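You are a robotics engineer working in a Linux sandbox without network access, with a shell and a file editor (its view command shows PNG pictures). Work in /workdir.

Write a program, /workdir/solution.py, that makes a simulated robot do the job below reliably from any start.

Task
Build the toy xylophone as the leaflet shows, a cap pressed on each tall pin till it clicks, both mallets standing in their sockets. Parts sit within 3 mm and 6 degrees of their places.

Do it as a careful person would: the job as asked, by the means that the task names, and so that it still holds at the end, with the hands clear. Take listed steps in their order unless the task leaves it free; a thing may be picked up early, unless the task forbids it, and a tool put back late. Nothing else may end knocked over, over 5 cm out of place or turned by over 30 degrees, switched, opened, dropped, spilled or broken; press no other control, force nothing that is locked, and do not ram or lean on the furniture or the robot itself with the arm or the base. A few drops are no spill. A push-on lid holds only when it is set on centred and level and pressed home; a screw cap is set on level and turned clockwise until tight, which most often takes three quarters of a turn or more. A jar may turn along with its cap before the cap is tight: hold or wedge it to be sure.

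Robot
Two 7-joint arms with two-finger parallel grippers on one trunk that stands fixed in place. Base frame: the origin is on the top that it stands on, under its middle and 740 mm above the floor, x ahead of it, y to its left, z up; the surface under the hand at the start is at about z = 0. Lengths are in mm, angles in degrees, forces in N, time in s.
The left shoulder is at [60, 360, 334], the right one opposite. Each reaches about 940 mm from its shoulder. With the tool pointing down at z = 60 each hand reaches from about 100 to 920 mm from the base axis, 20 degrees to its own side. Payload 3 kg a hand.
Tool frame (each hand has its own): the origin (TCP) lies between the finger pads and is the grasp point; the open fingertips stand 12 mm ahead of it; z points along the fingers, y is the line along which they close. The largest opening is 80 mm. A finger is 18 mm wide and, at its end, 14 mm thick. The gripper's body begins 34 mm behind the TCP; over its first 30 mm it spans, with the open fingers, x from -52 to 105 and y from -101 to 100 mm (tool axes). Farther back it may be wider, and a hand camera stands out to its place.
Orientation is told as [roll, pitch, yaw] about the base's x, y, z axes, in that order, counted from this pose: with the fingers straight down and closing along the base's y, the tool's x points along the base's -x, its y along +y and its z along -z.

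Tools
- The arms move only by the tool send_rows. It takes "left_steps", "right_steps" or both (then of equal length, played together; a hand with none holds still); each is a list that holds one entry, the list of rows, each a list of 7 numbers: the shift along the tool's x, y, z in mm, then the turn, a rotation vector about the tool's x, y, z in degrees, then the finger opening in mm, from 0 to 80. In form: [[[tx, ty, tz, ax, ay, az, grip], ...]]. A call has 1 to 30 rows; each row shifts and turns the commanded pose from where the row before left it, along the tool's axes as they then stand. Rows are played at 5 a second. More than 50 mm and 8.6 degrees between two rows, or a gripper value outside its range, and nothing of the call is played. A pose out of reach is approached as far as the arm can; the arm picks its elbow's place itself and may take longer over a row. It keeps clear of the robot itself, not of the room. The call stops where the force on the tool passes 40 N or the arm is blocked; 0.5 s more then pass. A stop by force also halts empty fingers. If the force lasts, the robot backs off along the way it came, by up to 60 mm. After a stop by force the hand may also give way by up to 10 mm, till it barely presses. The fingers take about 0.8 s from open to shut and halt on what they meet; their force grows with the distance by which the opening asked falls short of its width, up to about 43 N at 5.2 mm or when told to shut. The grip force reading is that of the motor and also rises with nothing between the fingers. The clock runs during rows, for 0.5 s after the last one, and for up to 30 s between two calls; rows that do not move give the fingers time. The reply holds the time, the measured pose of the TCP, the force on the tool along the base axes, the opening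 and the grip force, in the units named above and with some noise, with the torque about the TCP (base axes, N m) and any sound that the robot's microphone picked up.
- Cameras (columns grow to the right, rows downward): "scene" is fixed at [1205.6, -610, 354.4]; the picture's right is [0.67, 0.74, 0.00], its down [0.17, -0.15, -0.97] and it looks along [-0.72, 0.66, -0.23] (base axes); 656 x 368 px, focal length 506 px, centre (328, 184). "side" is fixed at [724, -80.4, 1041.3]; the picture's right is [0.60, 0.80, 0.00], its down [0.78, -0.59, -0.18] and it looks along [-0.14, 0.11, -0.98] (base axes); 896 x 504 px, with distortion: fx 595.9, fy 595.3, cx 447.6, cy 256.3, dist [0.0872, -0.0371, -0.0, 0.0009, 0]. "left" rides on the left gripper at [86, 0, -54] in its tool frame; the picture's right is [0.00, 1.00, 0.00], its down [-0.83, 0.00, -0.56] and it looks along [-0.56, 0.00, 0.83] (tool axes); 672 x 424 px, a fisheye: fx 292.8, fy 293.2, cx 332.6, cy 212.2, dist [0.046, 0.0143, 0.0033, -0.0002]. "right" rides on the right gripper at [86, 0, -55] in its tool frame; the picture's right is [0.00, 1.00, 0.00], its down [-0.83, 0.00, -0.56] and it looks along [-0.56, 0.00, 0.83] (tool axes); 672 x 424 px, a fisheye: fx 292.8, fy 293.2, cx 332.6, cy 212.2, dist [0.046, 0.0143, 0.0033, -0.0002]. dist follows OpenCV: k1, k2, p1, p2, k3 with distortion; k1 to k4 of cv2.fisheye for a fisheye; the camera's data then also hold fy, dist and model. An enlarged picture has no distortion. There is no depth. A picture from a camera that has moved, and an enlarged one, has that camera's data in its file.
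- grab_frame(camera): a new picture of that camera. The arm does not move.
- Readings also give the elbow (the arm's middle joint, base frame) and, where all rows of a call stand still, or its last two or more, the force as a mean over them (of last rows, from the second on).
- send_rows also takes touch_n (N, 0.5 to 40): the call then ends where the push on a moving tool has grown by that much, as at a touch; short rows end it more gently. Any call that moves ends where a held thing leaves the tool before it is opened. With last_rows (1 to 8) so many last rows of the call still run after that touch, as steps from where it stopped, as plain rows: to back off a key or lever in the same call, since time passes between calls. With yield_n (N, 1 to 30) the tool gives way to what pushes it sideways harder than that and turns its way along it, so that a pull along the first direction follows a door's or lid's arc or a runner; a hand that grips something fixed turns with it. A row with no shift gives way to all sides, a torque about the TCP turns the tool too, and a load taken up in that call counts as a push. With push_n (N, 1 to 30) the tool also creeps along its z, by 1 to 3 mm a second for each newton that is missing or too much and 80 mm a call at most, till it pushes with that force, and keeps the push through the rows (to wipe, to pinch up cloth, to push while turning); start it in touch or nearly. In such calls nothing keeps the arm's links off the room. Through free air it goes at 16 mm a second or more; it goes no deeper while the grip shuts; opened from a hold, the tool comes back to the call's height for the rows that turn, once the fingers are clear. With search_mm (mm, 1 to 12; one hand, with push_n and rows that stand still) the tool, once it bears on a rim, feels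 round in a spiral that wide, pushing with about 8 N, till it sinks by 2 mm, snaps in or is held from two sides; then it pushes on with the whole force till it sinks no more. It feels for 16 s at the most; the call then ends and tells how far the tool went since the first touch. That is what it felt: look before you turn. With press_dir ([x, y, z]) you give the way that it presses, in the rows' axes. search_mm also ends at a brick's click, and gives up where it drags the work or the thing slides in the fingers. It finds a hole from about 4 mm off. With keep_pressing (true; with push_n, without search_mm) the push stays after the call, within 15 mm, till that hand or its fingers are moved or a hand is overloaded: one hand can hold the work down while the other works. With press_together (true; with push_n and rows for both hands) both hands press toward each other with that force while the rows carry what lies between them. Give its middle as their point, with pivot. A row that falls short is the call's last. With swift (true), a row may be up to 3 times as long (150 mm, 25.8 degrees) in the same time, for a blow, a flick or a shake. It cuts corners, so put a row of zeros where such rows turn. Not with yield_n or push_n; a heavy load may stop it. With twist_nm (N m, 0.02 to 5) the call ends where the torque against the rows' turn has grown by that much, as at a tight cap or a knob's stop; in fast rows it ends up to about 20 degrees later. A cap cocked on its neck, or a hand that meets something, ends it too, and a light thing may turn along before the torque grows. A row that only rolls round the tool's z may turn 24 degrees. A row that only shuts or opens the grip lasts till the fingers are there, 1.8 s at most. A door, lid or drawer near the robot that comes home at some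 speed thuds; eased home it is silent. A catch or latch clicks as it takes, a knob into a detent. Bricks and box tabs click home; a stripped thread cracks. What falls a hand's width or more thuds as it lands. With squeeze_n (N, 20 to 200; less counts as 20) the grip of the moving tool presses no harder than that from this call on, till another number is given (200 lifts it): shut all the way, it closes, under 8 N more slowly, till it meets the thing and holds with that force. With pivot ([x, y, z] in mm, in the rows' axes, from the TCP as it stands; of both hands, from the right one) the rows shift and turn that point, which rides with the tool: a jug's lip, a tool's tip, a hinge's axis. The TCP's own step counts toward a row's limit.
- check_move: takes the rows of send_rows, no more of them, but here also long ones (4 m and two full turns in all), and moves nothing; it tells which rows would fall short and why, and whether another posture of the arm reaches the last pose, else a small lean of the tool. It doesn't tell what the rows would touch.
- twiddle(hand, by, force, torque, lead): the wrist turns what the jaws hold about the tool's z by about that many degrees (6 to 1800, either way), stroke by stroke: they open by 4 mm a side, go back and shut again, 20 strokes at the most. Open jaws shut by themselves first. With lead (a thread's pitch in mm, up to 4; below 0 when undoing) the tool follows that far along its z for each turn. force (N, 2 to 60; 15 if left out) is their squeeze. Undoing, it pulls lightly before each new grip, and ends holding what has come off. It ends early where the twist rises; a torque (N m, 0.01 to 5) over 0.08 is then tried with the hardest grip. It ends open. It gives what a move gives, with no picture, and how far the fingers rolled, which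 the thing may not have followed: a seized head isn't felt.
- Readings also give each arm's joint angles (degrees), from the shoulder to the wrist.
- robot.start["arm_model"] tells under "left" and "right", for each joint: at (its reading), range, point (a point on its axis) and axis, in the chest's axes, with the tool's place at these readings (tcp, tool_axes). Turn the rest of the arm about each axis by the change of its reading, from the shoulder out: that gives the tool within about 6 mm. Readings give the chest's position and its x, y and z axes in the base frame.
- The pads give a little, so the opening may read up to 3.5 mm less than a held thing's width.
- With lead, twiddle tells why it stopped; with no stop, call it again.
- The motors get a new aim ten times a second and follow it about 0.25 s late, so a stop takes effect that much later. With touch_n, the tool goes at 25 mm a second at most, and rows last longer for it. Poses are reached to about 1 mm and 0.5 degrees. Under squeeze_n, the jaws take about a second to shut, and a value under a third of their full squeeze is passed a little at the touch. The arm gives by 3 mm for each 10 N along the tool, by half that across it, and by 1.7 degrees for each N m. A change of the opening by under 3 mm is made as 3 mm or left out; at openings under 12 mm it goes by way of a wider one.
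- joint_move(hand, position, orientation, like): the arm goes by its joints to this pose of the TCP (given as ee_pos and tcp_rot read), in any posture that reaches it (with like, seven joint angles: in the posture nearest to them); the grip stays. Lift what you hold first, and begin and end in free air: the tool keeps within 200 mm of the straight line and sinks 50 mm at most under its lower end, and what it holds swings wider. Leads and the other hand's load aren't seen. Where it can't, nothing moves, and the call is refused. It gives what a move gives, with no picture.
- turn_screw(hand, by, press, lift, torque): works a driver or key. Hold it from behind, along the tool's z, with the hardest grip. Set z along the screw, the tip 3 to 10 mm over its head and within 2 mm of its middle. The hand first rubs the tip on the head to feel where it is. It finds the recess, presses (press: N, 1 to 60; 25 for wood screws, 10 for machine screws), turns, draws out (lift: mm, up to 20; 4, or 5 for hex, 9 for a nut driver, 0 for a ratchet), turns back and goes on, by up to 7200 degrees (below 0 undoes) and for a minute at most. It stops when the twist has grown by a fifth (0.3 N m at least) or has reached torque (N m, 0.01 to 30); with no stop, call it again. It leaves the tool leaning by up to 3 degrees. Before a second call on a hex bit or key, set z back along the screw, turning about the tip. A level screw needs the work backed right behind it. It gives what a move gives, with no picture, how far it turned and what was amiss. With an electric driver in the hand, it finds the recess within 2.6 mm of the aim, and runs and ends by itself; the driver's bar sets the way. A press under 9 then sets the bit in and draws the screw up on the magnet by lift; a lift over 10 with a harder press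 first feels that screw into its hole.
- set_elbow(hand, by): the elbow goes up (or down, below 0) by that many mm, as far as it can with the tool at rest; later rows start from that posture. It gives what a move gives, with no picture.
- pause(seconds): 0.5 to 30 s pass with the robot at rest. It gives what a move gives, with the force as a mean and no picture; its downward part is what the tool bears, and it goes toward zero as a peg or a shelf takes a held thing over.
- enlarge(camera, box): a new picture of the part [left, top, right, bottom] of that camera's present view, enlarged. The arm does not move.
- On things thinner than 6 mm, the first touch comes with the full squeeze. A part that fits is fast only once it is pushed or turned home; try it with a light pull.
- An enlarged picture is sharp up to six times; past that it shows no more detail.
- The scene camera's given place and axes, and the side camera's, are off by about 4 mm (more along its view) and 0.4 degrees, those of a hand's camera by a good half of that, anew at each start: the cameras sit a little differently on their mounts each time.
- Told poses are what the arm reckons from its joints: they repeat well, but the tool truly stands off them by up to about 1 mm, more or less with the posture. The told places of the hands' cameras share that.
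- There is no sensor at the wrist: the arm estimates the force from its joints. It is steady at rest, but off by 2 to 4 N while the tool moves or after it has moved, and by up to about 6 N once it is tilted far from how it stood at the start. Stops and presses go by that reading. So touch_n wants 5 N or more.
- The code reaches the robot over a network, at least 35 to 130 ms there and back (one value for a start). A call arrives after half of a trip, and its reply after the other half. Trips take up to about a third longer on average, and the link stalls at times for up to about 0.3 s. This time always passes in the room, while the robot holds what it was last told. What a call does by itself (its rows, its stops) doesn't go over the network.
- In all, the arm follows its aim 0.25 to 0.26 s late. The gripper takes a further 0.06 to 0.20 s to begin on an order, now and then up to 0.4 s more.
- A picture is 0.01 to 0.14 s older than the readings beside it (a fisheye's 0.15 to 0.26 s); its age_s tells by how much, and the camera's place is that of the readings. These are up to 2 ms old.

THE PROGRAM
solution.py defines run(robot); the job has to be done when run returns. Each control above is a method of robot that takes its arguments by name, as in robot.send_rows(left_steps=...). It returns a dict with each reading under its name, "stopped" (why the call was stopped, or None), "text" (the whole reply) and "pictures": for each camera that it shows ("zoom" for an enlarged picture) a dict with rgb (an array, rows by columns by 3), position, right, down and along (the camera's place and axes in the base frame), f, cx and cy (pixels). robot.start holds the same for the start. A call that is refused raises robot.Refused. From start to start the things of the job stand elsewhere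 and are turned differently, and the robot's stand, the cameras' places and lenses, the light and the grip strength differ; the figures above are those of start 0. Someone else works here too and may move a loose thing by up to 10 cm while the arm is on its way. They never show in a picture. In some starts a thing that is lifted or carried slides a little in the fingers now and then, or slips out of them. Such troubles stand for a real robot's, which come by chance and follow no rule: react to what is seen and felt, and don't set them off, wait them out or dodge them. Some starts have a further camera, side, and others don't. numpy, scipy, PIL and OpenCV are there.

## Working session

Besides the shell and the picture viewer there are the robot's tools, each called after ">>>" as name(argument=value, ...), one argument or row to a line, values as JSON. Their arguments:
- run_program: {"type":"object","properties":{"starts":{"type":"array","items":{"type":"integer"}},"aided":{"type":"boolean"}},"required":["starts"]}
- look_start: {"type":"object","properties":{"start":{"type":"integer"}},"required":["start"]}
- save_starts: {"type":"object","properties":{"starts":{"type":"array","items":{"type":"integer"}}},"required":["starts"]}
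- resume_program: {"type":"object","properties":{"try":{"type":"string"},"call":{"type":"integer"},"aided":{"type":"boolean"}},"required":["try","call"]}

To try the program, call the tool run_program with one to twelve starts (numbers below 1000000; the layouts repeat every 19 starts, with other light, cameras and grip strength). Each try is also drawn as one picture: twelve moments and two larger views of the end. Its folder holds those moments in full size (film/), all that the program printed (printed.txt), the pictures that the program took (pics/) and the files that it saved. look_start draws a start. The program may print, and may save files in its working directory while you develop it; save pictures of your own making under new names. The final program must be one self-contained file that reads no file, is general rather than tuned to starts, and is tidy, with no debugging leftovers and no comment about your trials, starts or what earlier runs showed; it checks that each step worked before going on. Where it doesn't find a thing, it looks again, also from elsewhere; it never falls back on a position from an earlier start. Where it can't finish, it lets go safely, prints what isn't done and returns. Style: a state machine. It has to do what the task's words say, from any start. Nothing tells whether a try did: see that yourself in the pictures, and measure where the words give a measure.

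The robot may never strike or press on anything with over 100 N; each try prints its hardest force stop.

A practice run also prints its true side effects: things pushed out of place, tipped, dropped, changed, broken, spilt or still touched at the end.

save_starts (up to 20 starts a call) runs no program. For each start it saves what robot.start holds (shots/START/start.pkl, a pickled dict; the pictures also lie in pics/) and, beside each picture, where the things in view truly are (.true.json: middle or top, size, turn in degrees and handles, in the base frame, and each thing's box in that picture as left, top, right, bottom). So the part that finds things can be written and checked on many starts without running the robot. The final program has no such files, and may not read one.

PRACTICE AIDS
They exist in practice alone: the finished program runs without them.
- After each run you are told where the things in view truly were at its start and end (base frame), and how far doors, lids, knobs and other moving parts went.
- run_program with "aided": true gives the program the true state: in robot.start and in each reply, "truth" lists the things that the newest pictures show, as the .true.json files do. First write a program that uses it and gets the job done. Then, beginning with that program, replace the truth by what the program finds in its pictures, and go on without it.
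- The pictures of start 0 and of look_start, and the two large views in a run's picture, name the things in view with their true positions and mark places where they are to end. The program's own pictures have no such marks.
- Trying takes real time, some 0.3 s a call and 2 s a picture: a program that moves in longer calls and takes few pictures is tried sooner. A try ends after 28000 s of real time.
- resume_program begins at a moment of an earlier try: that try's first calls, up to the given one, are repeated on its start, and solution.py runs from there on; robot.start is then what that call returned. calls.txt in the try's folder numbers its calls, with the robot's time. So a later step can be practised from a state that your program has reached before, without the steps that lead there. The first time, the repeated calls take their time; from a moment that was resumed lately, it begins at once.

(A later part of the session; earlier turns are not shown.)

```bash
cd /workdir && cat src/f_arm.py src/g_plan.py
```

```text
# ---------------------------------------------------------------- the arms

UPPER_ARM, FOREARM, WRIST_OFFSET, WRIST_BACK = 326.6, 392.8, 88.0, 207.0
ROW_SHIFT, ROW_TURN, MOST_ROWS = 40.0, 8.0, 30
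CLOSE_UP = [186, 80, 486, 380]


class Trouble(Exception):
    """Something did not go as meant; the state machine recovers and tries again."""


class Arm:
    """One arm with its hand and camera. Every move starts from the pose that was last measured."""

    def __init__(self, robot, name, report):
        self.robot, self.name, self.report = robot, name, report
        self.side = 1 if name == "left" else -1
        self.shoulder = np.add(robot.start["chest position"], robot.start["arm_model"][name]["point"][0])
        self.park = pointing_down(380, 620 * self.side, 450, 30 * self.side)
        self.mount, self.heard = Pose(), []
        self.part = self.grip = None
        self.read(robot.start)
        self.asked = float(np.clip(self.opening, 0, 80))

    def read(self, reply):
        spin = Rotation.from_euler("xyz", reply[f"{self.name}_tcp_rot"], degrees=True).as_matrix()
        self.pose = Pose(reply[f"{self.name}_ee_pos"], spin @ DOWN)
        self.opening, self.elbow = reply[f"{self.name}_grip_width"], np.array(reply[f"{self.name}_elbow"])

    def held_pose(self):
        return self.pose @ self.grip.inverse

    def height_over(self, tool):
        return float(self.pose.p[2] - tool.p[2])

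    def heard_click(self):
        return any("snap" in sound or "click" in sound for sound in self.heard)

    def posture(self, tool):
        """Elbow, wrist and the last joint's angle for a tool pose, with the elbow up."""
        z, outward = tool.R[:, 2], unit((tool.p - self.shoulder) * (1, 1, 0))
        forearm = outward
        for _ in range(3):
            offset = unit(forearm - z * (forearm @ z))
            wrist = tool.p - WRIST_BACK * z - WRIST_OFFSET * offset
            reach, line = np.linalg.norm(wrist - self.shoulder), unit(wrist - self.shoulder)
            along = (UPPER_ARM ** 2 - FOREARM ** 2 + reach ** 2) / (2 * reach)
            elbow = self.shoulder + along * line + np.sqrt(max(UPPER_ARM ** 2 - along ** 2, 0)) * unit(UP - line * line[2])
            forearm = unit(wrist - elbow) + 0.4 * outward
        return elbow, wrist, wrap(self.side * heading(-offset @ tool.R) + 45) - 45

    def stretch(self, tool):
        return float(np.linalg.norm(self.posture(tool)[1] - self.shoulder))

    def path(self, start, goal, via=(), spacing=ROW_SHIFT):
        """Poses a row apart, through the points `via`, turning the way round that the last joint allows."""
        axis = np.cross(start.R[:, 2], goal.R[:, 2])
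        swing = unit(axis) * angle_between(start.R[:, 2], goal.R[:, 2])
        twist = heading(((turn(*swing) @ start.R).T @ goal.R)[:, 0])
        sweep = wrap(heading(goal.p - self.shoulder) - heading(start.p - self.shoulder))
        meant = -sweep - self.side * (self.posture(goal)[2] - self.posture(start)[2])
        twist += 360 * round((meant - twist) / 360)
        corners = np.array([start.p, *via, goal.p])
        ends = np.cumsum([0, *np.linalg.norm(np.diff(corners, axis=0), axis=1) + 1e-6])
        count = int(np.ceil(max(ends[-1] / spacing, (abs(twist) + np.linalg.norm(swing)) / ROW_TURN)))
        return [Pose([np.interp(t * ends[-1], ends, c) for c in corners.T], turn(*swing * t) @ start.R @ turn(z=twist * t))
                for t in np.linspace(0, 1, count + 1)]

    @staticmethod
    def rows(path, opening):
        moves = [a.inverse @ b for a, b in zip(path, path[1:])]
        return [[*map(float, move.p), *map(float, turn_of(move.R)), float(opening)] for move in moves]

    def rehearse(self, path):
        """What the robot says of a path: whether it reaches every pose without meeting itself."""
        path = [path[i] for i in np.unique(np.linspace(0, len(path) - 1, MOST_ROWS).round().astype(int))]
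        return self.robot.check_move(**{f"{self.name}_steps": [self.rows(path, self.asked)]})["text"]

    def send(self, rows, **options):
        """Plays rows and returns why they were stopped, if they were."""
        for first in range(0, len(rows), MOST_ROWS):
            reply = self.robot.send_rows(**{f"{self.name}_steps": [rows[first:first + MOST_ROWS]]}, **options)
            self.report(reply)
            self.heard += [line for line in reply["text"].splitlines() if line.startswith("heard")]
            if self.part and self.opening < 0.6 * self.part.width:
                raise Trouble(f"the {self.part.name} is no longer in the {self.name} hand")
            if reply["stopped"]:
                return reply["stopped"]
        return None

    def rest(self, count):
        return [[0.0] * 6 + [self.asked]] * count

    def follow(self, path, rest=1):
        stopped = self.send(self.rows(path, self.asked) + self.rest(rest))
        if stopped:
            raise Trouble(stopped)

    def move(self, goal, spacing=ROW_SHIFT):
        self.follow(self.path(self.pose, goal, spacing=spacing))

    def settle(self, goal):
        """Comes down on a pose in shrinking steps, each of which corrects the one before."""
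        for above in (4.0, 1.5):
            if self.pose.p[2] > goal.p[2] + above:
                self.move(goal.raised(above), 12)
        for _ in range(4):
            self.move(goal, 12)
            error = goal.inverse @ self.pose
            if np.abs(error.p[:2]).max() < 0.35 and np.abs(turn_of(error.R)).max() < 0.3:
                return
        if self.pose.distance(goal) > 2.5:
            raise Trouble("the hand does not get to its place")

    def feel(self, goal, force):
        """Goes slowly to a pose unless it touches something. Returns the distance that is left."""
        self.send(self.rows(self.path(self.pose, goal, spacing=3), self.asked), touch_n=force)
        return float((goal.p - self.pose.p) @ self.pose.R[:, 2])

    def press(self, force, **options):
        self.send(self.rest(5), push_n=force, press_dir=[float(v) for v in -UP @ self.pose.R], **options)

    def set_fingers(self, opening):
        self.asked = float(opening)
        self.send(self.rest(2))

    def let_go(self, opening):
        self.part = self.grip = None
        self.set_fingers(opening)

    def raise_elbow(self):
        if np.linalg.norm(self.elbow - self.posture(self.pose)[0]) > 50:
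            self.report(self.robot.set_elbow(hand=self.name, by=150))

    def look(self):
        return View(self.robot.grab_frame(camera=self.name)["pictures"][self.name], self.pose, self.opening, self.mount)

    def look_closely(self):
        reply = self.robot.enlarge(camera=self.name, box=CLOSE_UP)
        return View(reply["pictures"]["zoom"], self.pose, self.opening, self.mount)


# ---------------------------------------------------------------- planning

RELAY_COST = 14.0


def box_gap(points, boxes):
    """The least distance of any point from any box; below 0 if one lies inside."""
    low, high = np.array(boxes, float).transpose(2, 0, 1)
    near = points[((points > low.min(0) - 30) & (points < high.max(0) + 30)).all(1)]
    outside = np.maximum(low - near[:, None], near[:, None] - high)
    gaps = np.linalg.norm(np.maximum(outside, 0), axis=-1) + np.minimum(outside.max(-1), 0)
    return float(gaps.min(initial=30))


def line_gap(points, a, b):
    along = np.clip((points - a) @ (b - a) / ((b - a) @ (b - a)), 0, 1)
    return float(np.linalg.norm(points - a - along[:, None] * (b - a), axis=1).min(initial=500))


def lowest(tool, boxes):
    ranges = np.array(boxes, float) * tool.R[2][:, None]
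    return float(tool.p[2] + ranges.min(2).sum(1).min())


def shortfall(value, wanted, unit_size):
    return (max(wanted - value, 0) / unit_size) ** 2


@dataclass
class Reach:
    """A way to put a hand somewhere, and how much speaks against it."""
    cost: float
    arm: Arm
    tool: Pose
    opening: float
    part: Part = None
    grip: Pose = None


class Planner:
    """Weighs tool poses and paths against the things on the table and the reach of the arms."""

    def __init__(self, scene, arms):
        self.scene, self.arms = scene, arms
        bases = [lathe(*[(80, z) for z in steps(20, 380, 30)], centre=arm.shoulder) for arm in arms]
        self.trunk = np.vstack([*bases, lathe(*[(55, z) for z in steps(10, 105, 20)])])
        self.refresh()

    def refresh(self, without=None):
        self.points = self.scene.obstacles(without)
        self.tall = self.points[self.points[:, 2] > 80]

    def gaps(self, arm, tool, opening):
        """The room around the fingers, the hand and the links behind it."""
        local, fingers = tool.inverse(self.points), finger_boxes(opening)
        elbow, wrist, _ = arm.posture(tool)
        flange, back = tool((0, 0, -130)), tool((0, 0, -240))
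        links = min(line_gap(self.tall, a, b) - radius for a, b, radius in ((flange, back, 55), (back, wrist, 60), (wrist, elbow, 70)))
        return (min(box_gap(local, fingers), lowest(tool, fingers) + 3),
                min(box_gap(local, HAND_BOXES), lowest(tool, HAND_BOXES)), min(links, wrist[2] - 60))

    def strain(self, arm, tool):
        """What speaks against a pose from the arm's side alone."""
        _, wrist, roll = arm.posture(tool)
        reach, off_centre = np.linalg.norm(wrist - arm.shoulder), abs(roll + 45)
        if not 170 < reach < 697 or off_centre > 148:
            return np.inf
        return (shortfall(-reach, -640, 15) + shortfall(reach, 270, 20) + shortfall(-off_centre, -110, 15)
                + shortfall(box_gap(tool.inverse(self.trunk), HAND_BOXES), 30, 10))

    def cost(self, arm, tool, opening):
        strain = self.strain(arm, tool)
        if strain == np.inf:
            return strain
        fingers, hand, links = self.gaps(arm, tool, opening)
        if fingers < -1 or hand < -5 or links < 0:
            return np.inf
        return strain + shortfall(fingers, 2.5, 0.7) + shortfall(hand, 8, 2) + shortfall(links, 30, 8)

    def jaws(self, part, tool):
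        """The opening, and the shift along it, that leave the most room on both sides of both fingertips."""
        local = tool.inverse(self.points)
        local = local[(np.abs(local) < 60).all(1)]
        choices = [(play, 0.0) for play in (6, 4, 2.5, 1.5)] + [(play + 2, side * 2) for play in (2.5, 1.5) for side in (-1, 1)]

        def room(choice):
            play, shift = choice
            return min(box_gap(local - (0, shift, 0), finger_boxes(part.width + 2 * play)), play - abs(shift)) + 0.01 * play

        play, shift = max(choices, key=room)
        return part.width + 2 * play, shift, play - abs(shift)

    def seating(self, arm, step, grip):
        """The ways in which an arm can bring a part that it holds by `grip` to its seat, best first."""
        seat, part, ways = self.scene.frame @ step.seat, step.part, []
        if isinstance(part, Bar):
            targets = [(seat.nudged(rz=yaw).nudged(rx=roll), (roll / 2.5) ** 2) for yaw in (0, 180) for roll in (0, -2, 2, -4, 4)]
            targets = [(t.raised(ON_RAILS + BAR_HEIGHT / 2 + 0.8 - fingertip_height(t @ grip)), c) for t, c in targets]
        else:
            axis = "rz" if isinstance(part, Cap) else "rx"
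            targets = [(seat.nudged(**{axis: yaw}), 0.0) for yaw in range(0, 360, 15)]
        opening = (2 * BALL_RADIUS if isinstance(part, Mallet) else part.width) + 8
        for target, effort in targets:
            tool = target @ grip
            effort += abs(arm.posture(tool)[2] - arm.posture(arm.pose)[2]) / 200
            ways.append(Reach(effort + self.cost(arm, tool, opening), arm, tool, opening, part, grip))
        return sorted((way for way in ways if way.cost < np.inf), key=lambda way: way.cost)

    def other(self, arm):
        return self.arms[arm is self.arms[0]]

    def onward_cost(self, arm, step, grip):
        """What speaks against seating a part without setting it down in between."""
        lean = angle_between(grip.R[:, 2], -UP)
        if isinstance(step.part, Mallet):
            fit_to_pass = grip.R[0, 0] > 0 and 50 < grip.p[0] < 90
            ways = self.seating(self.other(arm), step, Mallet.by_ball) if fit_to_pass else []
        elif isinstance(step.part, Cap):
            ways = self.seating(arm, step, grip) if lean < 7 and grip.p[2] < 15 else []
        else:
            ways = self.seating(arm, step, grip) if lean < 16 and abs(grip.p[0]) < 32 and fingertip_height(grip) > -4.5 else []
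        return ways[0].cost if ways else np.inf

    def pickups(self, step, parts, direct=False):
        """Yields the ways to pick up one of these parts, best first, counting what it takes to seat it afterwards."""
        self.refresh()
        ideal = min(self.onward_cost(arm, step, step.part.grips()[0][0]) for arm in self.arms)
        ways = []
        for part in parts:
            self.refresh(part)
            for grip, effort in part.grips():
                tool = part.pose @ grip
                arms = [arm for arm in self.arms if self.strain(arm, tool) < np.inf]
                if arms:
                    opening, shift, play = self.jaws(part, tool)
                    tool = tool.nudged(y=shift)
                for arm in arms:
                    cost = effort + self.cost(arm, tool, opening) + shortfall(play, 2.5, 0.7) + arm.pose.distance(tool) / 400
                    cost += abs(arm.posture(tool)[2] - arm.posture(arm.pose)[2]) / 200
                    if cost < np.inf:
                        ways.append((cost, len(ways), False, Reach(cost, arm, tool, opening, part, grip)))
        heapq.heapify(ways)
        while ways:
            cost, number, counted, way = heapq.heappop(ways)
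            if counted:
                yield way
                continue
            self.refresh(way.part)
            onward = self.onward_cost(way.arm, step, way.grip) - min(ideal, 1e3)
            way.cost += onward if direct else min(onward, RELAY_COST)
            if way.cost < np.inf:
                heapq.heappush(ways, (way.cost, number, True, way))

    def set_downs(self, arm, step):
        """Yields free places on the table for the held part from which it can be taken straight to its seat."""
        self.refresh()
        part, ways = arm.part, []
        things = cKDTree(self.points[self.points[:, 2] < 80, :2])
        outline_points = part.cloud[::3]
        low, high = self.scene.trodden.min(0), self.scene.trodden.max(0)
        for x, y, yaw in itertools.product(steps(low[0], high[0], 20), steps(low[1], high[1], 20), range(0, 360, 30)):
            pose = part.lying(x, y, yaw)
            room = things.query((x, y))[0] > 20 and things.query(pose(outline_points)[:, :2])[0].min()
            if room > 12 and self.scene.on_table(pose(outline_points[[0, -1]])):
                tool = pose @ arm.grip
                strain = self.strain(arm, tool) + min(20, *(self.strain(self.other(arm), tool.nudged(rz=r)) for r in (0, 180)))
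                ways.append(Reach(strain + shortfall(room, 35, 8) + arm.pose.distance(tool) / 200, arm, tool, part.width + 10, part))
        spares = []
        for way in sorted(ways, key=lambda way: way.cost)[:40]:
            self.refresh()
            if self.cost(arm, way.tool, way.opening) < 15:
                trial = copy.copy(part)
                trial.pose = way.tool @ arm.grip.inverse
                onward = next(self.pickups(step, [trial], direct=True), None) if len(spares) < 8 else None
                if onward and onward.cost < RELAY_COST:
                    yield way
                else:
                    spares.append(way)
        yield from spares

    def hand_overs(self, giver):
        """Poses of a mallet between the two hands, best first."""
        self.refresh()
        along, ways = unit((0, giver.side, -1)), []
        for x, y, z in itertools.product((460, 520, 580), (-150, -50, 50, 150), (205, 260, 330)):
            mallet = Pose((x, y, z), axes(along, (0, giver.side, 1)))
            taking = self.taking(mallet)
            cost = self.cost(giver, mallet @ giver.grip, 30) + self.cost(self.other(giver), taking, 45) + z / 40
            room = np.linalg.norm(self.points - mallet((STICK_END, 0, 0)), axis=1).min()
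            ways.append((cost + shortfall(room, 70, 10) + abs(x - 520) / 100 + abs(y - 50 * giver.side) / 200, len(ways), mallet))
        return [mallet for cost, _, mallet in sorted(ways) if cost < np.inf]

    @staticmethod
    def taking(mallet):
        """The tool pose that takes a mallet by its ball, the camera on the robot's side."""
        return Pose(mallet(Mallet.by_ball.p), axes((-1, 0, 0), mallet.R[:, 0]))

    def room(self, arm, tool):
        """The least gap around a travelling hand and what it holds."""
        fingers, hand, links = self.gaps(arm, tool, max(arm.opening, arm.asked))
        if not arm.part:
            return min(fingers, hand, links)
        pose = tool @ arm.grip.inverse
        extents = [list(zip(s.points.min(0), s.points.max(0))) for s in arm.part.solids]
        return min(fingers, hand, links, box_gap(pose.inverse(self.points), extents), lowest(pose, extents))

    def routes(self, arm, goal):
        """Yields clear paths to a pose, the plainest first."""
        self.refresh()
        start = arm.pose
        needed = min(12.0, self.room(arm, start) - 1, self.room(arm, goal) - 1)
        nearest = min(215, arm.stretch(start) - 20, arm.stretch(goal) - 20)
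        aside = self.scene.leaflet.R[:, 0] if self.scene.leaflet else np.array([1.0, 0, 0])
        low, top = sorted((start.p[2], goal.p[2]))
        for height, detour in itertools.product((None, top, max(top, low + 120), max(top, 340)), (0, 80, 160, 280)):
            a, b = (pose if height is None else pose.raised(height - pose.p[2]) for pose in (start, goal))
            path = arm.path(a, b, [(a.p + b.p) / 2 + detour * aside])
            if height is not None:
                path = arm.path(start, a) + path + arm.path(b, goal)
            within = all(nearest < arm.stretch(pose) < 705 for pose in path[1:])
            if within and all(self.room(arm, pose) >= needed for pose in path):
                yield path
```

```bash
cd /workdir && cat src/h_builder.py; cat dev/mk.sh dev/trace.py dev/ed.py
```

```text
# ---------------------------------------------------------------- the state machine

WORK_AREA = (400.0, 0.0), 440.0
OUTLOOKS = [("left", (430, 270, 400, -90)), ("right", (450, -290, 400, 90)), ("right", (560, -60, 380, 150)),
            ("left", (560, 120, 380, -150)), ("left", (480, 100, 380, 0)), ("right", (480, -150, 380, 0)),
            ("left", (450, 100, 380, 60)), ("right", (450, -200, 380, -70))]
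HOVER, LOW_LOOK, WIDE = 85.0, 28.0, 50.0
MOST_TROUBLES = 10


class Builder:
    """Each state is a method that does its work and returns the next state, or None at the end."""

    def __init__(self, robot):
        self.arms = [Arm(robot, name, self.take_readings) for name in ("left", "right")]
        self.scene = Scene()
        self.planner = Planner(self.scene, self.arms)
        self.step = self.way = self.last_seen = None
        self.troubles = self.inspections = 0

    def run(self):
        state = self.survey
        while state:
            try:
                state = state()
            except Trouble as trouble:
                state = self.after(trouble)
        for step in self.scene.steps:
            if not step.done:
                print("Not done:", step.words)

    # ---- helpers

    def take_readings(self, reply):
        for arm in self.arms:
            arm.read(reply)

    def route(self, arm, goal, then=()):
        """A clear path to `goal` from which the poses `then` can be reached as well, or None."""
        onward = [pose for a, b in zip([goal, *then], then) for pose in arm.path(a, b)[1:]]
        for path in itertools.islice(self.planner.routes(arm, goal), 3):
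            verdict = arm.rehearse(path + onward)
            if "fall short" not in verdict:
                return path
            if "no clear posture" in verdict or (onward and "fall short" not in arm.rehearse(path)):
                break
        return None

    def travel(self, arm, goal, then=()):
        """Takes a hand to a pose. Returns False, without moving, if there is no way."""
        path = self.route(arm, goal, then)
        if path:
            arm.follow(path)
            arm.raise_elbow()
            if arm.pose.distance(goal) > 4:
                arm.move(goal)
        return bool(path)

    def engage(self, arm):
        """Makes `arm` the working arm and moves the other out of its way."""
        self.arm, other = arm, self.planner.other(arm)
        if other.pose.distance(other.park) > 20 and not self.travel(other, other.park):
            raise Trouble(f"the {other.name} arm finds no way to stand aside")

    def outlooks(self):
        """Yields views of the whole table from one place after another."""
        for name, place in OUTLOOKS:
            self.engage(next(arm for arm in self.arms if arm.name == name))
            self.arm.asked = 80.0
            if self.travel(self.arm, pointing_down(*place)):
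                yield self.arm.look()

    def views_of(self, point, heights=(130, 190, 130, 190)):
        """Yields views of a place on the table by the working arm, from several sides."""
        arm = self.arm
        outward = (np.asarray(point) - arm.shoulder) * (1, 1, 0)
        spot = arm.shoulder + unit(outward) * np.clip(np.linalg.norm(outward), 380, 640)
        turns = (-75, -25, 25, 75) if arm.side * heading(outward) < 0 else (75, 25, -25, -75)
        for height, by in zip(heights, turns):
            for more in (0, 60, 160):
                if self.travel(arm, pointing_down(*spot[:2], height + more, heading(outward) + by - 15 * arm.side)):
                    yield arm.look()
                    break

    def candidates(self):
        return [part for part in self.scene.loose if part.like(self.step.part)]

    def held_covers(self, arm):
        return [solid.at(arm.held_pose()) for solid in arm.part.solids if solid.layer != MARK] if arm.part else []

    @staticmethod
    def measure_grip(arm):
        """Sees how the part sits between the fingers now."""
        pose = arm.held_pose()
        if isinstance(arm.part, Cap):
            pose = Pose(pose.p, axes(arm.pose.R[:, 0], pose.R[:, 2]))
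        seen = arm.part.find_in_hand(arm.look_closely(), pose)
        if seen.support > 0.5:
            arm.grip = seen.pose.inverse @ arm.pose

    def frame_views(self):
        """Yields views in each of which the frame has just been measured: from where the hand is, then from around it."""
        arm, scene = self.arm, self.scene
        view = arm.look()
        if scene.track_frame([view], self.held_covers(arm)):
            yield view
        for view in self.views_of(scene.frame.p, (240,) * 4):
            if scene.track_frame([view], self.held_covers(arm)) or scene.refind_frame(view, self.held_covers(arm)):
                yield view

    def tick_off(self):
        self.step.done, self.last_seen = True, None
        return self.choose

    def lay_down(self, arm):
        """Lays the held part on a free place of the table. Returns whether there was one."""
        part = arm.part
        for way in itertools.islice(self.planner.set_downs(arm, self.step), 12):
            if self.travel(arm, way.tool.raised(60), [way.tool]):
                arm.move(way.tool.raised(10), 15)
                arm.feel(way.tool, 6)
                part.pose = way.tool @ arm.grip.inverse
                arm.let_go(way.opening)
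                self.scene.loose.append(part)
                self.retreat(arm, HOVER)
                return True
        return False

    def retreat(self, arm, by):
        arm.move(arm.pose.raised(min(by, 15)), 8)
        arm.move(arm.pose.raised(by - 15))

    # ---- states: getting to know the table

    def survey(self):
        """Finds the leaflet's stand and the frame."""
        for arm in self.arms:
            arm.move(arm.pose.raised(400 - arm.pose.p[2]))
        views, leaflets, frames = [], [], []
        for view in self.outlooks():
            views.append(view)
            leaflets += filter(None, [self.scene.find_leaflet(view, *WORK_AREA)])
            self.scene.leaflet = best_fit(leaflets).pose if leaflets else None
            frames += filter(None, [self.scene.find_frame(view, *WORK_AREA)])
            if len(views) >= 3 and leaflets and frames:
                break
        if not frames:
            print("The frame is nowhere to be seen.")
            return self.finish
        self.scene.frame = best_fit(frames).pose
        self.scene.scan(views[0], *WORK_AREA)
        self.scene.note_table()
        return self.calibrate

    def calibrate(self):
        """Learns where each camera truly sits on its hand from views of the frame."""
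        scene = self.scene
        for arm in sorted(self.arms, key=lambda arm: arm is not self.arm):
            self.engage(arm)
            views = list(self.views_of(scene.frame.p))
            found = best_fit(filter(None, (scene.find_frame(view, scene.frame.p, 120) for view in views[-1:])))
            frame = found.pose if found else scene.frame
            for fine, spans in ((False, (6, 4, 2.5)), (True, (1.5, 1, 0.8))):
                result = fit(views, scene.frame_solids(fine), frame, ON_TABLE, spans, scene.covers(), (3, 3, 4, 0.15, 0.15, 0.15))
                frame, arm.mount = result.pose, arm.mount @ result.mount
                for view in views:
                    view.camera = view.camera @ result.mount
            if result.support < 0.6 or len(views) < 3:
                arm.mount = Pose()
                raise Trouble(f"the {arm.name} camera's views of the frame do not agree")
            scene.frame = frame
            if scene.leaflet:
                near = fit(views, [leaflet_solid()], scene.leaflet, (10, 3, 0, 0, 0, 2), (12, 6, 3, 2))
                scene.leaflet = near.pose if near.quality > 0.6 and near.length > 200 else scene.leaflet
        return self.choose

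    # ---- states: fetching a part

    def choose(self):
        """Takes the next step of the leaflet and brings a hand over a part for it."""
        self.step = next((s for s in self.scene.steps if not s.done), None)
        if not self.step:
            return self.inspect
        if not self.candidates():
            return self.search
        for self.way in itertools.islice(self.planner.pickups(self.step, self.candidates()), 300):
            self.engage(self.way.arm)
            self.arm.asked = WIDE
            if self.travel(self.arm, self.way.tool.raised(HOVER), [self.way.tool]):
                return self.aim
        self.scene.loose = [part for part in self.scene.loose if not part.like(self.step.part)]
        raise Trouble(f"no hand gets at the {self.step.part.name}")

    def search(self):
        """Looks for a part that is not where it was: first nearby, then over the whole table."""
        if self.last_seen is not None:
            self.arm.asked = 80.0
            for view in self.views_of(self.last_seen, (220,) * 4):
                self.scene.scan(view, self.last_seen, 220)
                if self.candidates():
                    return self.choose
        for view in self.outlooks():
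            self.scene.scan(view, *WORK_AREA)
            if self.candidates():
                return self.choose
        print(f"No {self.step.part.name} is to be seen.")
        return self.finish

    def aim(self):
        """Looks at the part and its neighbours from above and settles on a grip."""
        self.last_seen = self.way.part.pose.p
        seen = self.scene.scan(self.arm.look(), self.last_seen, 130)
        near = [part for part in self.candidates() if part in seen and np.linalg.norm(part.pose.p - self.last_seen) < 15]
        if not near:
            self.scene.forget(self.way.part)
            raise Trouble(f"the {self.step.part.name} is not where it was")
        for way in self.planner.pickups(self.step, near):
            if way.arm is self.arm and self.travel(self.arm, way.tool.raised(HOVER), [way.tool]):
                self.way = way
                return self.grasp
        raise Trouble(f"the {self.arm.name} hand finds no grip on the {self.step.part.name}")

    def grasp(self):
        """Looks once more from just above the part, then takes it and lifts it."""
        arm, way, part = self.arm, self.way, self.way.part
        arm.asked = way.opening
        arm.move(way.tool.raised(LOW_LOOK), 20)
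        freedom = {Bar: ON_TABLE, Cap: (9, 9, 0, 0, 0, 0), Mallet: (3, 3, 0, 0, 0, 2)}[type(part)]
        seen = fit([arm.look()], part.solids, part.pose, freedom, (3, 1.5, 1))
        if seen.quality < 0.45:
            self.retreat(arm, HOVER - LOW_LOOK)
            self.scene.scan(arm.look(), self.last_seen, 160)
            raise Trouble(f"the {part.name} is not between the fingers")
        tool, part.pose = seen.pose @ part.pose.inverse @ way.tool, seen.pose
        arm.settle(tool.raised(14))
        if arm.feel(tool, 7) > 2.5:
            raise Trouble(f"a finger touched something beside the {part.name}")
        arm.set_fingers(0)
        if abs(arm.opening - part.width + 1.3) > 2.2:
            arm.set_fingers(way.opening)
            raise Trouble(f"the fingers did not close on the {part.name}")
        grip = part.pose.inverse @ arm.pose
        arm.part, arm.grip = part, Pose(grip.p - grip.R[:, 1] * (grip.p @ grip.R[:, 1]), grip.R)
        self.scene.forget(part)
        self.retreat(arm, 70)
        return self.deliver

    def deliver(self):
        """Decides where the held part goes: to its seat, to the other hand, or on the table for a better grip."""
        arm, step = self.arm, self.step
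        if isinstance(arm.part, Mallet) and angle_between(arm.grip.R[:, 2], (1, 0, 0)) < 45:
            return self.seat_mallet
        if not isinstance(arm.part, Mallet):
            self.measure_grip(arm)
        self.planner.refresh()
        ideal = min(self.planner.onward_cost(a, step, step.part.grips()[0][0]) for a in self.arms)
        cost = self.planner.onward_cost(arm, step, arm.grip)
        if cost == np.inf or cost > ideal + RELAY_COST + 5:
            return self.set_down
        return {Bar: self.seat_bar, Cap: self.seat_cap, Mallet: self.hand_over}[type(arm.part)]

    def set_down(self):
        """Lays the held part on the table, to take it up anew."""
        if not self.lay_down(self.arm):
            raise Trouble(f"there is no place to set the {self.arm.part.name} down")
        return self.choose

    # ---- states: seating a part

    def line_up(self, lift):
        """Brings the held part `lift` above its seat, by what the camera shows of both. Returns the way in, or None."""
        arm, step = self.arm, self.step
        self.planner.refresh()
        for way in self.planner.seating(arm, step, arm.grip)[:12]:
            if self.travel(arm, way.tool.raised(lift + 10), [way.tool]):
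                break
        else:
            return None
        self.way, self.last_seen = way, way.tool.p
        target = self.scene.frame.inverse @ way.tool @ arm.grip.inverse
        for _ in range(4):
            self.measure_grip(arm)
            hover = arm.pose
            if not next(self.frame_views(), None):
                raise Trouble("the frame is not to be seen")
            before, way.tool = way.tool, self.scene.frame @ target @ arm.grip
            self.planner.refresh()
            if way.tool.distance(before) > 30 or self.planner.cost(arm, way.tool, way.opening) == np.inf:
                break
            if arm.pose.distance(hover) > 5 and not self.travel(arm, way.tool.raised(lift + 10)):
                break
            if way.tool.distance(before) < 3 and angle_between(way.tool.R[:, 2], before.R[:, 2]) < 2:
                arm.settle(way.tool.raised(lift))
                return way
            arm.move(way.tool.raised(lift + 10), 10)
        raise Trouble(f"the {arm.part.name} and its seat do not keep still")

    def leave_at_seat(self, opening):
        self.arm.let_go(opening)
        self.step.placed = True
        self.retreat(self.arm, 60)
        return self.check_seat

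    def seat_bar(self):
        """Threads the bar on its two pins and lets it slide down the last few mm, where the fingers have no room."""
        arm = self.arm
        lift = TALL_PIN_TOP + 2.5 - (RAIL_TOP + BAR_HEIGHT / 2 - fingertip_height(arm.grip) + 0.8)
        way = self.line_up(lift)
        if not way:
            return self.set_down
        if arm.feel(way.tool, 8) > 8 and self.step.troubles:
            arm.press(8, search_mm=3)
        if arm.held_pose().p[2] - BAR_HEIGHT / 2 > SHORT_PIN_TOP - 3.5:
            raise Trouble(f"the {arm.part.name} stands on a pin")
        return self.leave_at_seat(way.opening)

    def seat_cap(self):
        """Puts the cap on its pin and presses till it clicks."""
        arm = self.arm
        way = self.line_up(TALL_PIN_TOP + 2.5 - (CAP_SEAT - CAP_HEIGHT / 2))
        if not way:
            return self.set_down
        arm.heard.clear()
        arm.feel(way.tool, 8)
        if 5 < arm.height_over(way.tool) < 8:
            arm.press(14)
        if arm.height_over(way.tool) > 5 and not arm.heard_click():
            arm.press(10, search_mm=3)
        if arm.height_over(way.tool) > 5 and not arm.heard_click():
            raise Trouble("the cap stands on its pin's tip")
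        for force in (18, 30):
            if not arm.heard_click():
                arm.press(force)
        return self.leave_at_seat(way.opening)

    def hand_over(self):
        """One hand offers the mallet by its stick, the other takes it by the ball."""
        giver, taker, part = self.arm, self.planner.other(self.arm), self.arm.part
        for pose in self.planner.hand_overs(giver)[:8]:
            if self.travel(giver, pose @ giver.grip):
                break
        else:
            raise Trouble("the mallet cannot be offered")
        self.last_seen, taker.asked = pose.p, WIDE
        if not self.travel(taker, self.planner.taking(pose).nudged(z=-70)):
            raise Trouble("the other hand does not get to the mallet")
        for back in (25, 0):
            view, covers = taker.look_closely(), [solid.at(giver.pose) for solid in hand_solids(giver.opening)]
            pose = giver.held_pose()
            ball = best_fit(fit([view], [part.ball], pose.nudged(x=x, z=z), (9, 1, 9, 0, 0, 0), (8, 4, 2, 1))
                            for x, z in ((0, 0), (0, -14), (0, 14), (-14, 0), (14, 0)))
            pinched = giver.pose((0, 0, 4.5))
            start = Pose(ball.pose.p, axes(pose.R[:, 1], pinched - ball.pose.p) @ axes((0, 1, 0), (1, 0, 0)).T)
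            seen = fit([view], part.solids, start, (3, 1, 3, 0, 3, 0.5), (3, 1.5, 1), covers)
            if ball.quality < 0.5:
                raise Trouble("the mallet's ball is not seen")
            giver.grip = seen.pose.inverse @ giver.pose
            taker.move(self.planner.taking(seen.pose).nudged(z=-back), 12)
        taker.move(self.planner.taking(seen.pose), 12)
        taker.set_fingers(0)
        if abs(taker.opening - 2 * BALL_RADIUS + 2) > 3:
            taker.set_fingers(WIDE)
            taker.move(taker.pose.nudged(z=-70))
            raise Trouble("the fingers did not close on the ball")
        taker.part, taker.grip = part, giver.held_pose().inverse @ taker.pose
        self.arm = taker
        giver.let_go(30)
        giver.move(giver.pose.nudged(z=-25), 10)
        giver.move(giver.pose.nudged(z=-45).raised(20))
        self.engage(taker)
        return self.seat_mallet

    def seat_mallet(self):
        """Lowers the mallet into its socket till it stands on the bottom."""
        arm = self.arm
        self.measure_grip(arm)
        way = self.line_up(SOCKET_TOP + 4 - PLATE_TOP)
        if not way:
            raise Trouble("the socket is out of reach")
        if arm.feel(way.tool.raised(-2), 7) > 15 and self.step.troubles:
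            arm.press(8, search_mm=5)
        if arm.height_over(way.tool) > 6:
            raise Trouble("the mallet stands on its socket's rim")
        return self.leave_at_seat(way.opening + 6)

    # ---- states: making sure

    def check_seat(self):
        """Looks, if need be from several sides, whether the part is where it was left."""
        step = self.step
        for view in self.frame_views():
            offsets = step.part.offsets(view, self.scene.frame @ step.seat)
            if offsets is None:
                continue
            if isinstance(step.part, Bar) and offsets[:, 2].max() > 2:
                return self.level_bar
            if isinstance(step.part, Cap) and not self.arm.heard_click():
                return self.click_cap
            return self.tick_off()
        step.placed = False
        raise Trouble(f"the {step.part.name} did not stay in its place")

    def push_with_fingertips(self, height, force):
        """Presses on the part that should stand `height` tall at its seat. Returns by how much it stays higher."""
        arm = self.arm
        top = self.scene.frame(self.step.seat.p) + height / 2 * UP
        tool = Pose(top + FINGER_TIP * UP, axes(self.way.tool.R[:, 0], -UP))
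        arm.asked = 0.0
        if not self.travel(arm, tool.raised(45), [tool]):
            raise Trouble(f"the fingertips do not get at the {self.step.part.name}")
        arm.settle(tool.raised(14))
        arm.feel(tool.raised(-1), 7)
        arm.press(force)
        left = arm.height_over(tool)
        self.retreat(arm, 65)
        arm.set_fingers(WIDE)
        return left

    def level_bar(self):
        """Presses down a bar that looks high, and feels its height."""
        if self.push_with_fingertips(BAR_HEIGHT, 10) > 2:
            raise Trouble(f"the {self.step.part.name} hangs on its pins")
        return self.tick_off()

    def click_cap(self):
        """Presses again, and harder, on a cap that has not been heard to click."""
        for force in (28, 35):
            left = self.push_with_fingertips(CAP_HEIGHT, force)
            if self.arm.heard_click():
                return self.check_seat
            next(self.frame_views(), None)
        if left > 1:
            raise Trouble("the cap does not go down")
        print("No click was heard from", self.step.words)
        return self.tick_off()

    # ---- states: trouble and the end

    def after(self, trouble):
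        """Counts a trouble and chooses between trying again and giving up."""
        print("Trouble:", trouble)
        counter = self.step or self
        counter.troubles += 1
        if counter.troubles > MOST_TROUBLES + 3:
            return None
        return self.finish if counter.troubles > MOST_TROUBLES else self.recover

    def recover(self):
        """Gets the hands into free air and takes up the work where it stands."""
        for arm in self.arms:
            if arm.part and arm.opening < 0.6 * arm.part.width:
                self.last_seen = arm.pose.p
                arm.let_go(WIDE)
            clear_height = 205 if isinstance(arm.part, Mallet) and arm.opening > 20 else 95
            if arm.pose.p[2] < clear_height - 15:
                self.retreat(arm, clear_height - arm.pose.p[2])
        if not self.step:
            return self.survey
        self.engage(self.arm)
        if self.arm.part:
            return self.deliver
        if self.step.placed and not self.step.done:
            return self.check_seat
        self.scene.scan(self.arm.look(), self.arm.pose.p, 160)
        return self.choose

    def inspect(self):
        """Looks over the finished xylophone from several sides, and takes up again any step whose part is not there."""
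        unseen, self.inspections = list(self.scene.steps), self.inspections + 1
        self.arm.asked = 80.0
        for view in self.frame_views():
            unseen = [step for step in unseen if step.part.offsets(view, self.scene.frame @ step.seat) is None]
            if not unseen:
                return self.finish
        for step in unseen:
            step.done = step.placed = False
        return self.choose if self.inspections < 3 else self.finish

    def finish(self):
        """Puts down whatever is still held and takes both hands away."""
        for arm in sorted(self.arms, key=lambda arm: arm is not self.arm):
            if arm.part:
                self.lay_down(arm)
            arm.asked = arm.asked if arm.part else 80.0
            self.travel(arm, arm.park)
        return None


def run(robot):
    Builder(robot).run()
#!/bin/bash
cd /workdir; cat src/*.py > dev/main.py
if [ "$1" = final ]; then cp dev/main.py solution.py; else cat dev/main.py dev/trace.py > solution.py; fi
python3 -c "import sys;sys.path.insert(0,'dev');import main"


# ======== dev tracing (not part of the final program)
import time as _time, pickle as _pickle, traceback as _tb, sys as _sys
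_LOG=open('trace.txt','w');_S={'t':0,'n':0,'truth':[]}
def _log(*a): print(*a,file=_LOG,flush=True)
def _f(p): return '%s y%.1f t%.1f'%(np.round(p.p,1).tolist(),p.yaw,min(angle_between(p.R[:,2],UP),angle_between(p.R[:,2],-UP)))
class _Robot:
    def __init__(s,r): s._r=r;s.start=r.start;s.Refused=r.Refused
    def __getattr__(s,name):
        def call(**k):
            rep=getattr(s._r,name)(**k);_S['n']+=1;_S['t']=rep.get('t',_S['t'])
            if rep.get('truth'): _S['truth']=rep['truth']
            h='left' if 'left_steps' in k or k.get('hand')=='left' else 'right'
            opts={a:b for a,b in k.items() if 'steps' not in a and a!='press_dir'}
            if name in('send_rows','set_elbow','joint_move'):
                _log('  #%d %s %s %d %s ->'%(_S['n'],name[:4],h[0],len(k.get(h+'_steps',[[]])[0]),opts or ''),rep[h+'_ee_pos'],rep[h+'_tcp_rot'],'w',rep[h+'_grip_width'],'F',rep[h+'_force'],'q',[round(q) for q in rep[h+'_joint angles']],(rep['stopped'] or '')[:110],[l for l in rep['text'].splitlines() if l.startswith('heard')] or '')
            elif name=='check_move':
                if 'fall short' in rep['text']: _log('  #%d check'%_S['n'],rep['text'][:200].replace('\n',' '))
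            else: _log('  #%d'%_S['n'],name,k.get('camera'))
            return rep
        return call
_fit=fit
def fit(views,solids,pose,*a,**k):
    r=_fit(views,solids,pose,*a,**k);who=_sys._getframe(1).f_code.co_qualname
    if 'find' not in who or who.endswith('find_in_hand'):
        d=pose.inverse@r.pose
        _log('    fit',who.split('.')[1] if '.' in who else who,_f(r.pose),'d',np.round(d.p,2).tolist(),np.round(turn_of(d.R),1).tolist(),'n%d s%.2f f%.2f b%.2f'%(r.length,r.support,r.fill,r.balance),*(['mount',r.mount.p.round(2),turn_of(r.mount.R).round(2)] if r.mount.p.any() else []))
    return r
def _wrap(name):
    f=getattr(Builder,name)
    def g(self):
        _log('STATE',name,self.step.words if self.step else '',self.arm.name,'t=%.0f'%_S['t'],'cpu=%.0f'%_time.process_time())
        try: nxt=f(self)
        except Trouble as e: _log('TROUBLE',e);raise
        if name in('choose','aim') and self.way: _log('    way',self.way.arm.name,'cost %.1f'%self.way.cost,_f(self.way.tool),'open',self.way.opening,'grip',_f(self.way.grip))
        if name in('survey','calibrate'): _log('    frame',self.scene.frame and _f(self.scene.frame),'leaflet',self.scene.leaflet and _f(self.scene.leaflet),[(p.name,p.pose.p[:2].round().tolist()) for p in self.scene.loose])
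        return nxt
    setattr(Builder,name,g)
for _n in 'survey calibrate choose search aim grasp deliver set_down seat_bar check_seat level_bar seat_cap click_cap hand_over seat_mallet recover inspect finish'.split(): _wrap(_n)
def run(robot):
    t=_time.time();b=Builder(_Robot(robot))
    try: b.run()
    except Exception: _log(_tb.format_exc());raise
    finally: _log('END real %.0f cpu %.0f'%(_time.time()-t,_time.process_time()),'done',sum(s.done for s in b.scene.steps),'troubles',sum(s.troubles for s in b.scene.steps))
def sub(f,a,b):
    f='/workdir/src/'+f if '/' not in f else f
    s=open(f).read();assert s.count(a)==1,(f,s.count(a),a);open(f,'w').write(s.replace(a,b))
def between(f,a,b,new):
    f='/workdir/src/'+f
    s=open(f).read();assert s.count(a)==1,(f,s.count(a),a);i=s.index(a);j=s.index(b,i+1);open(f,'w').write(s[:i]+new+s[j:])
```

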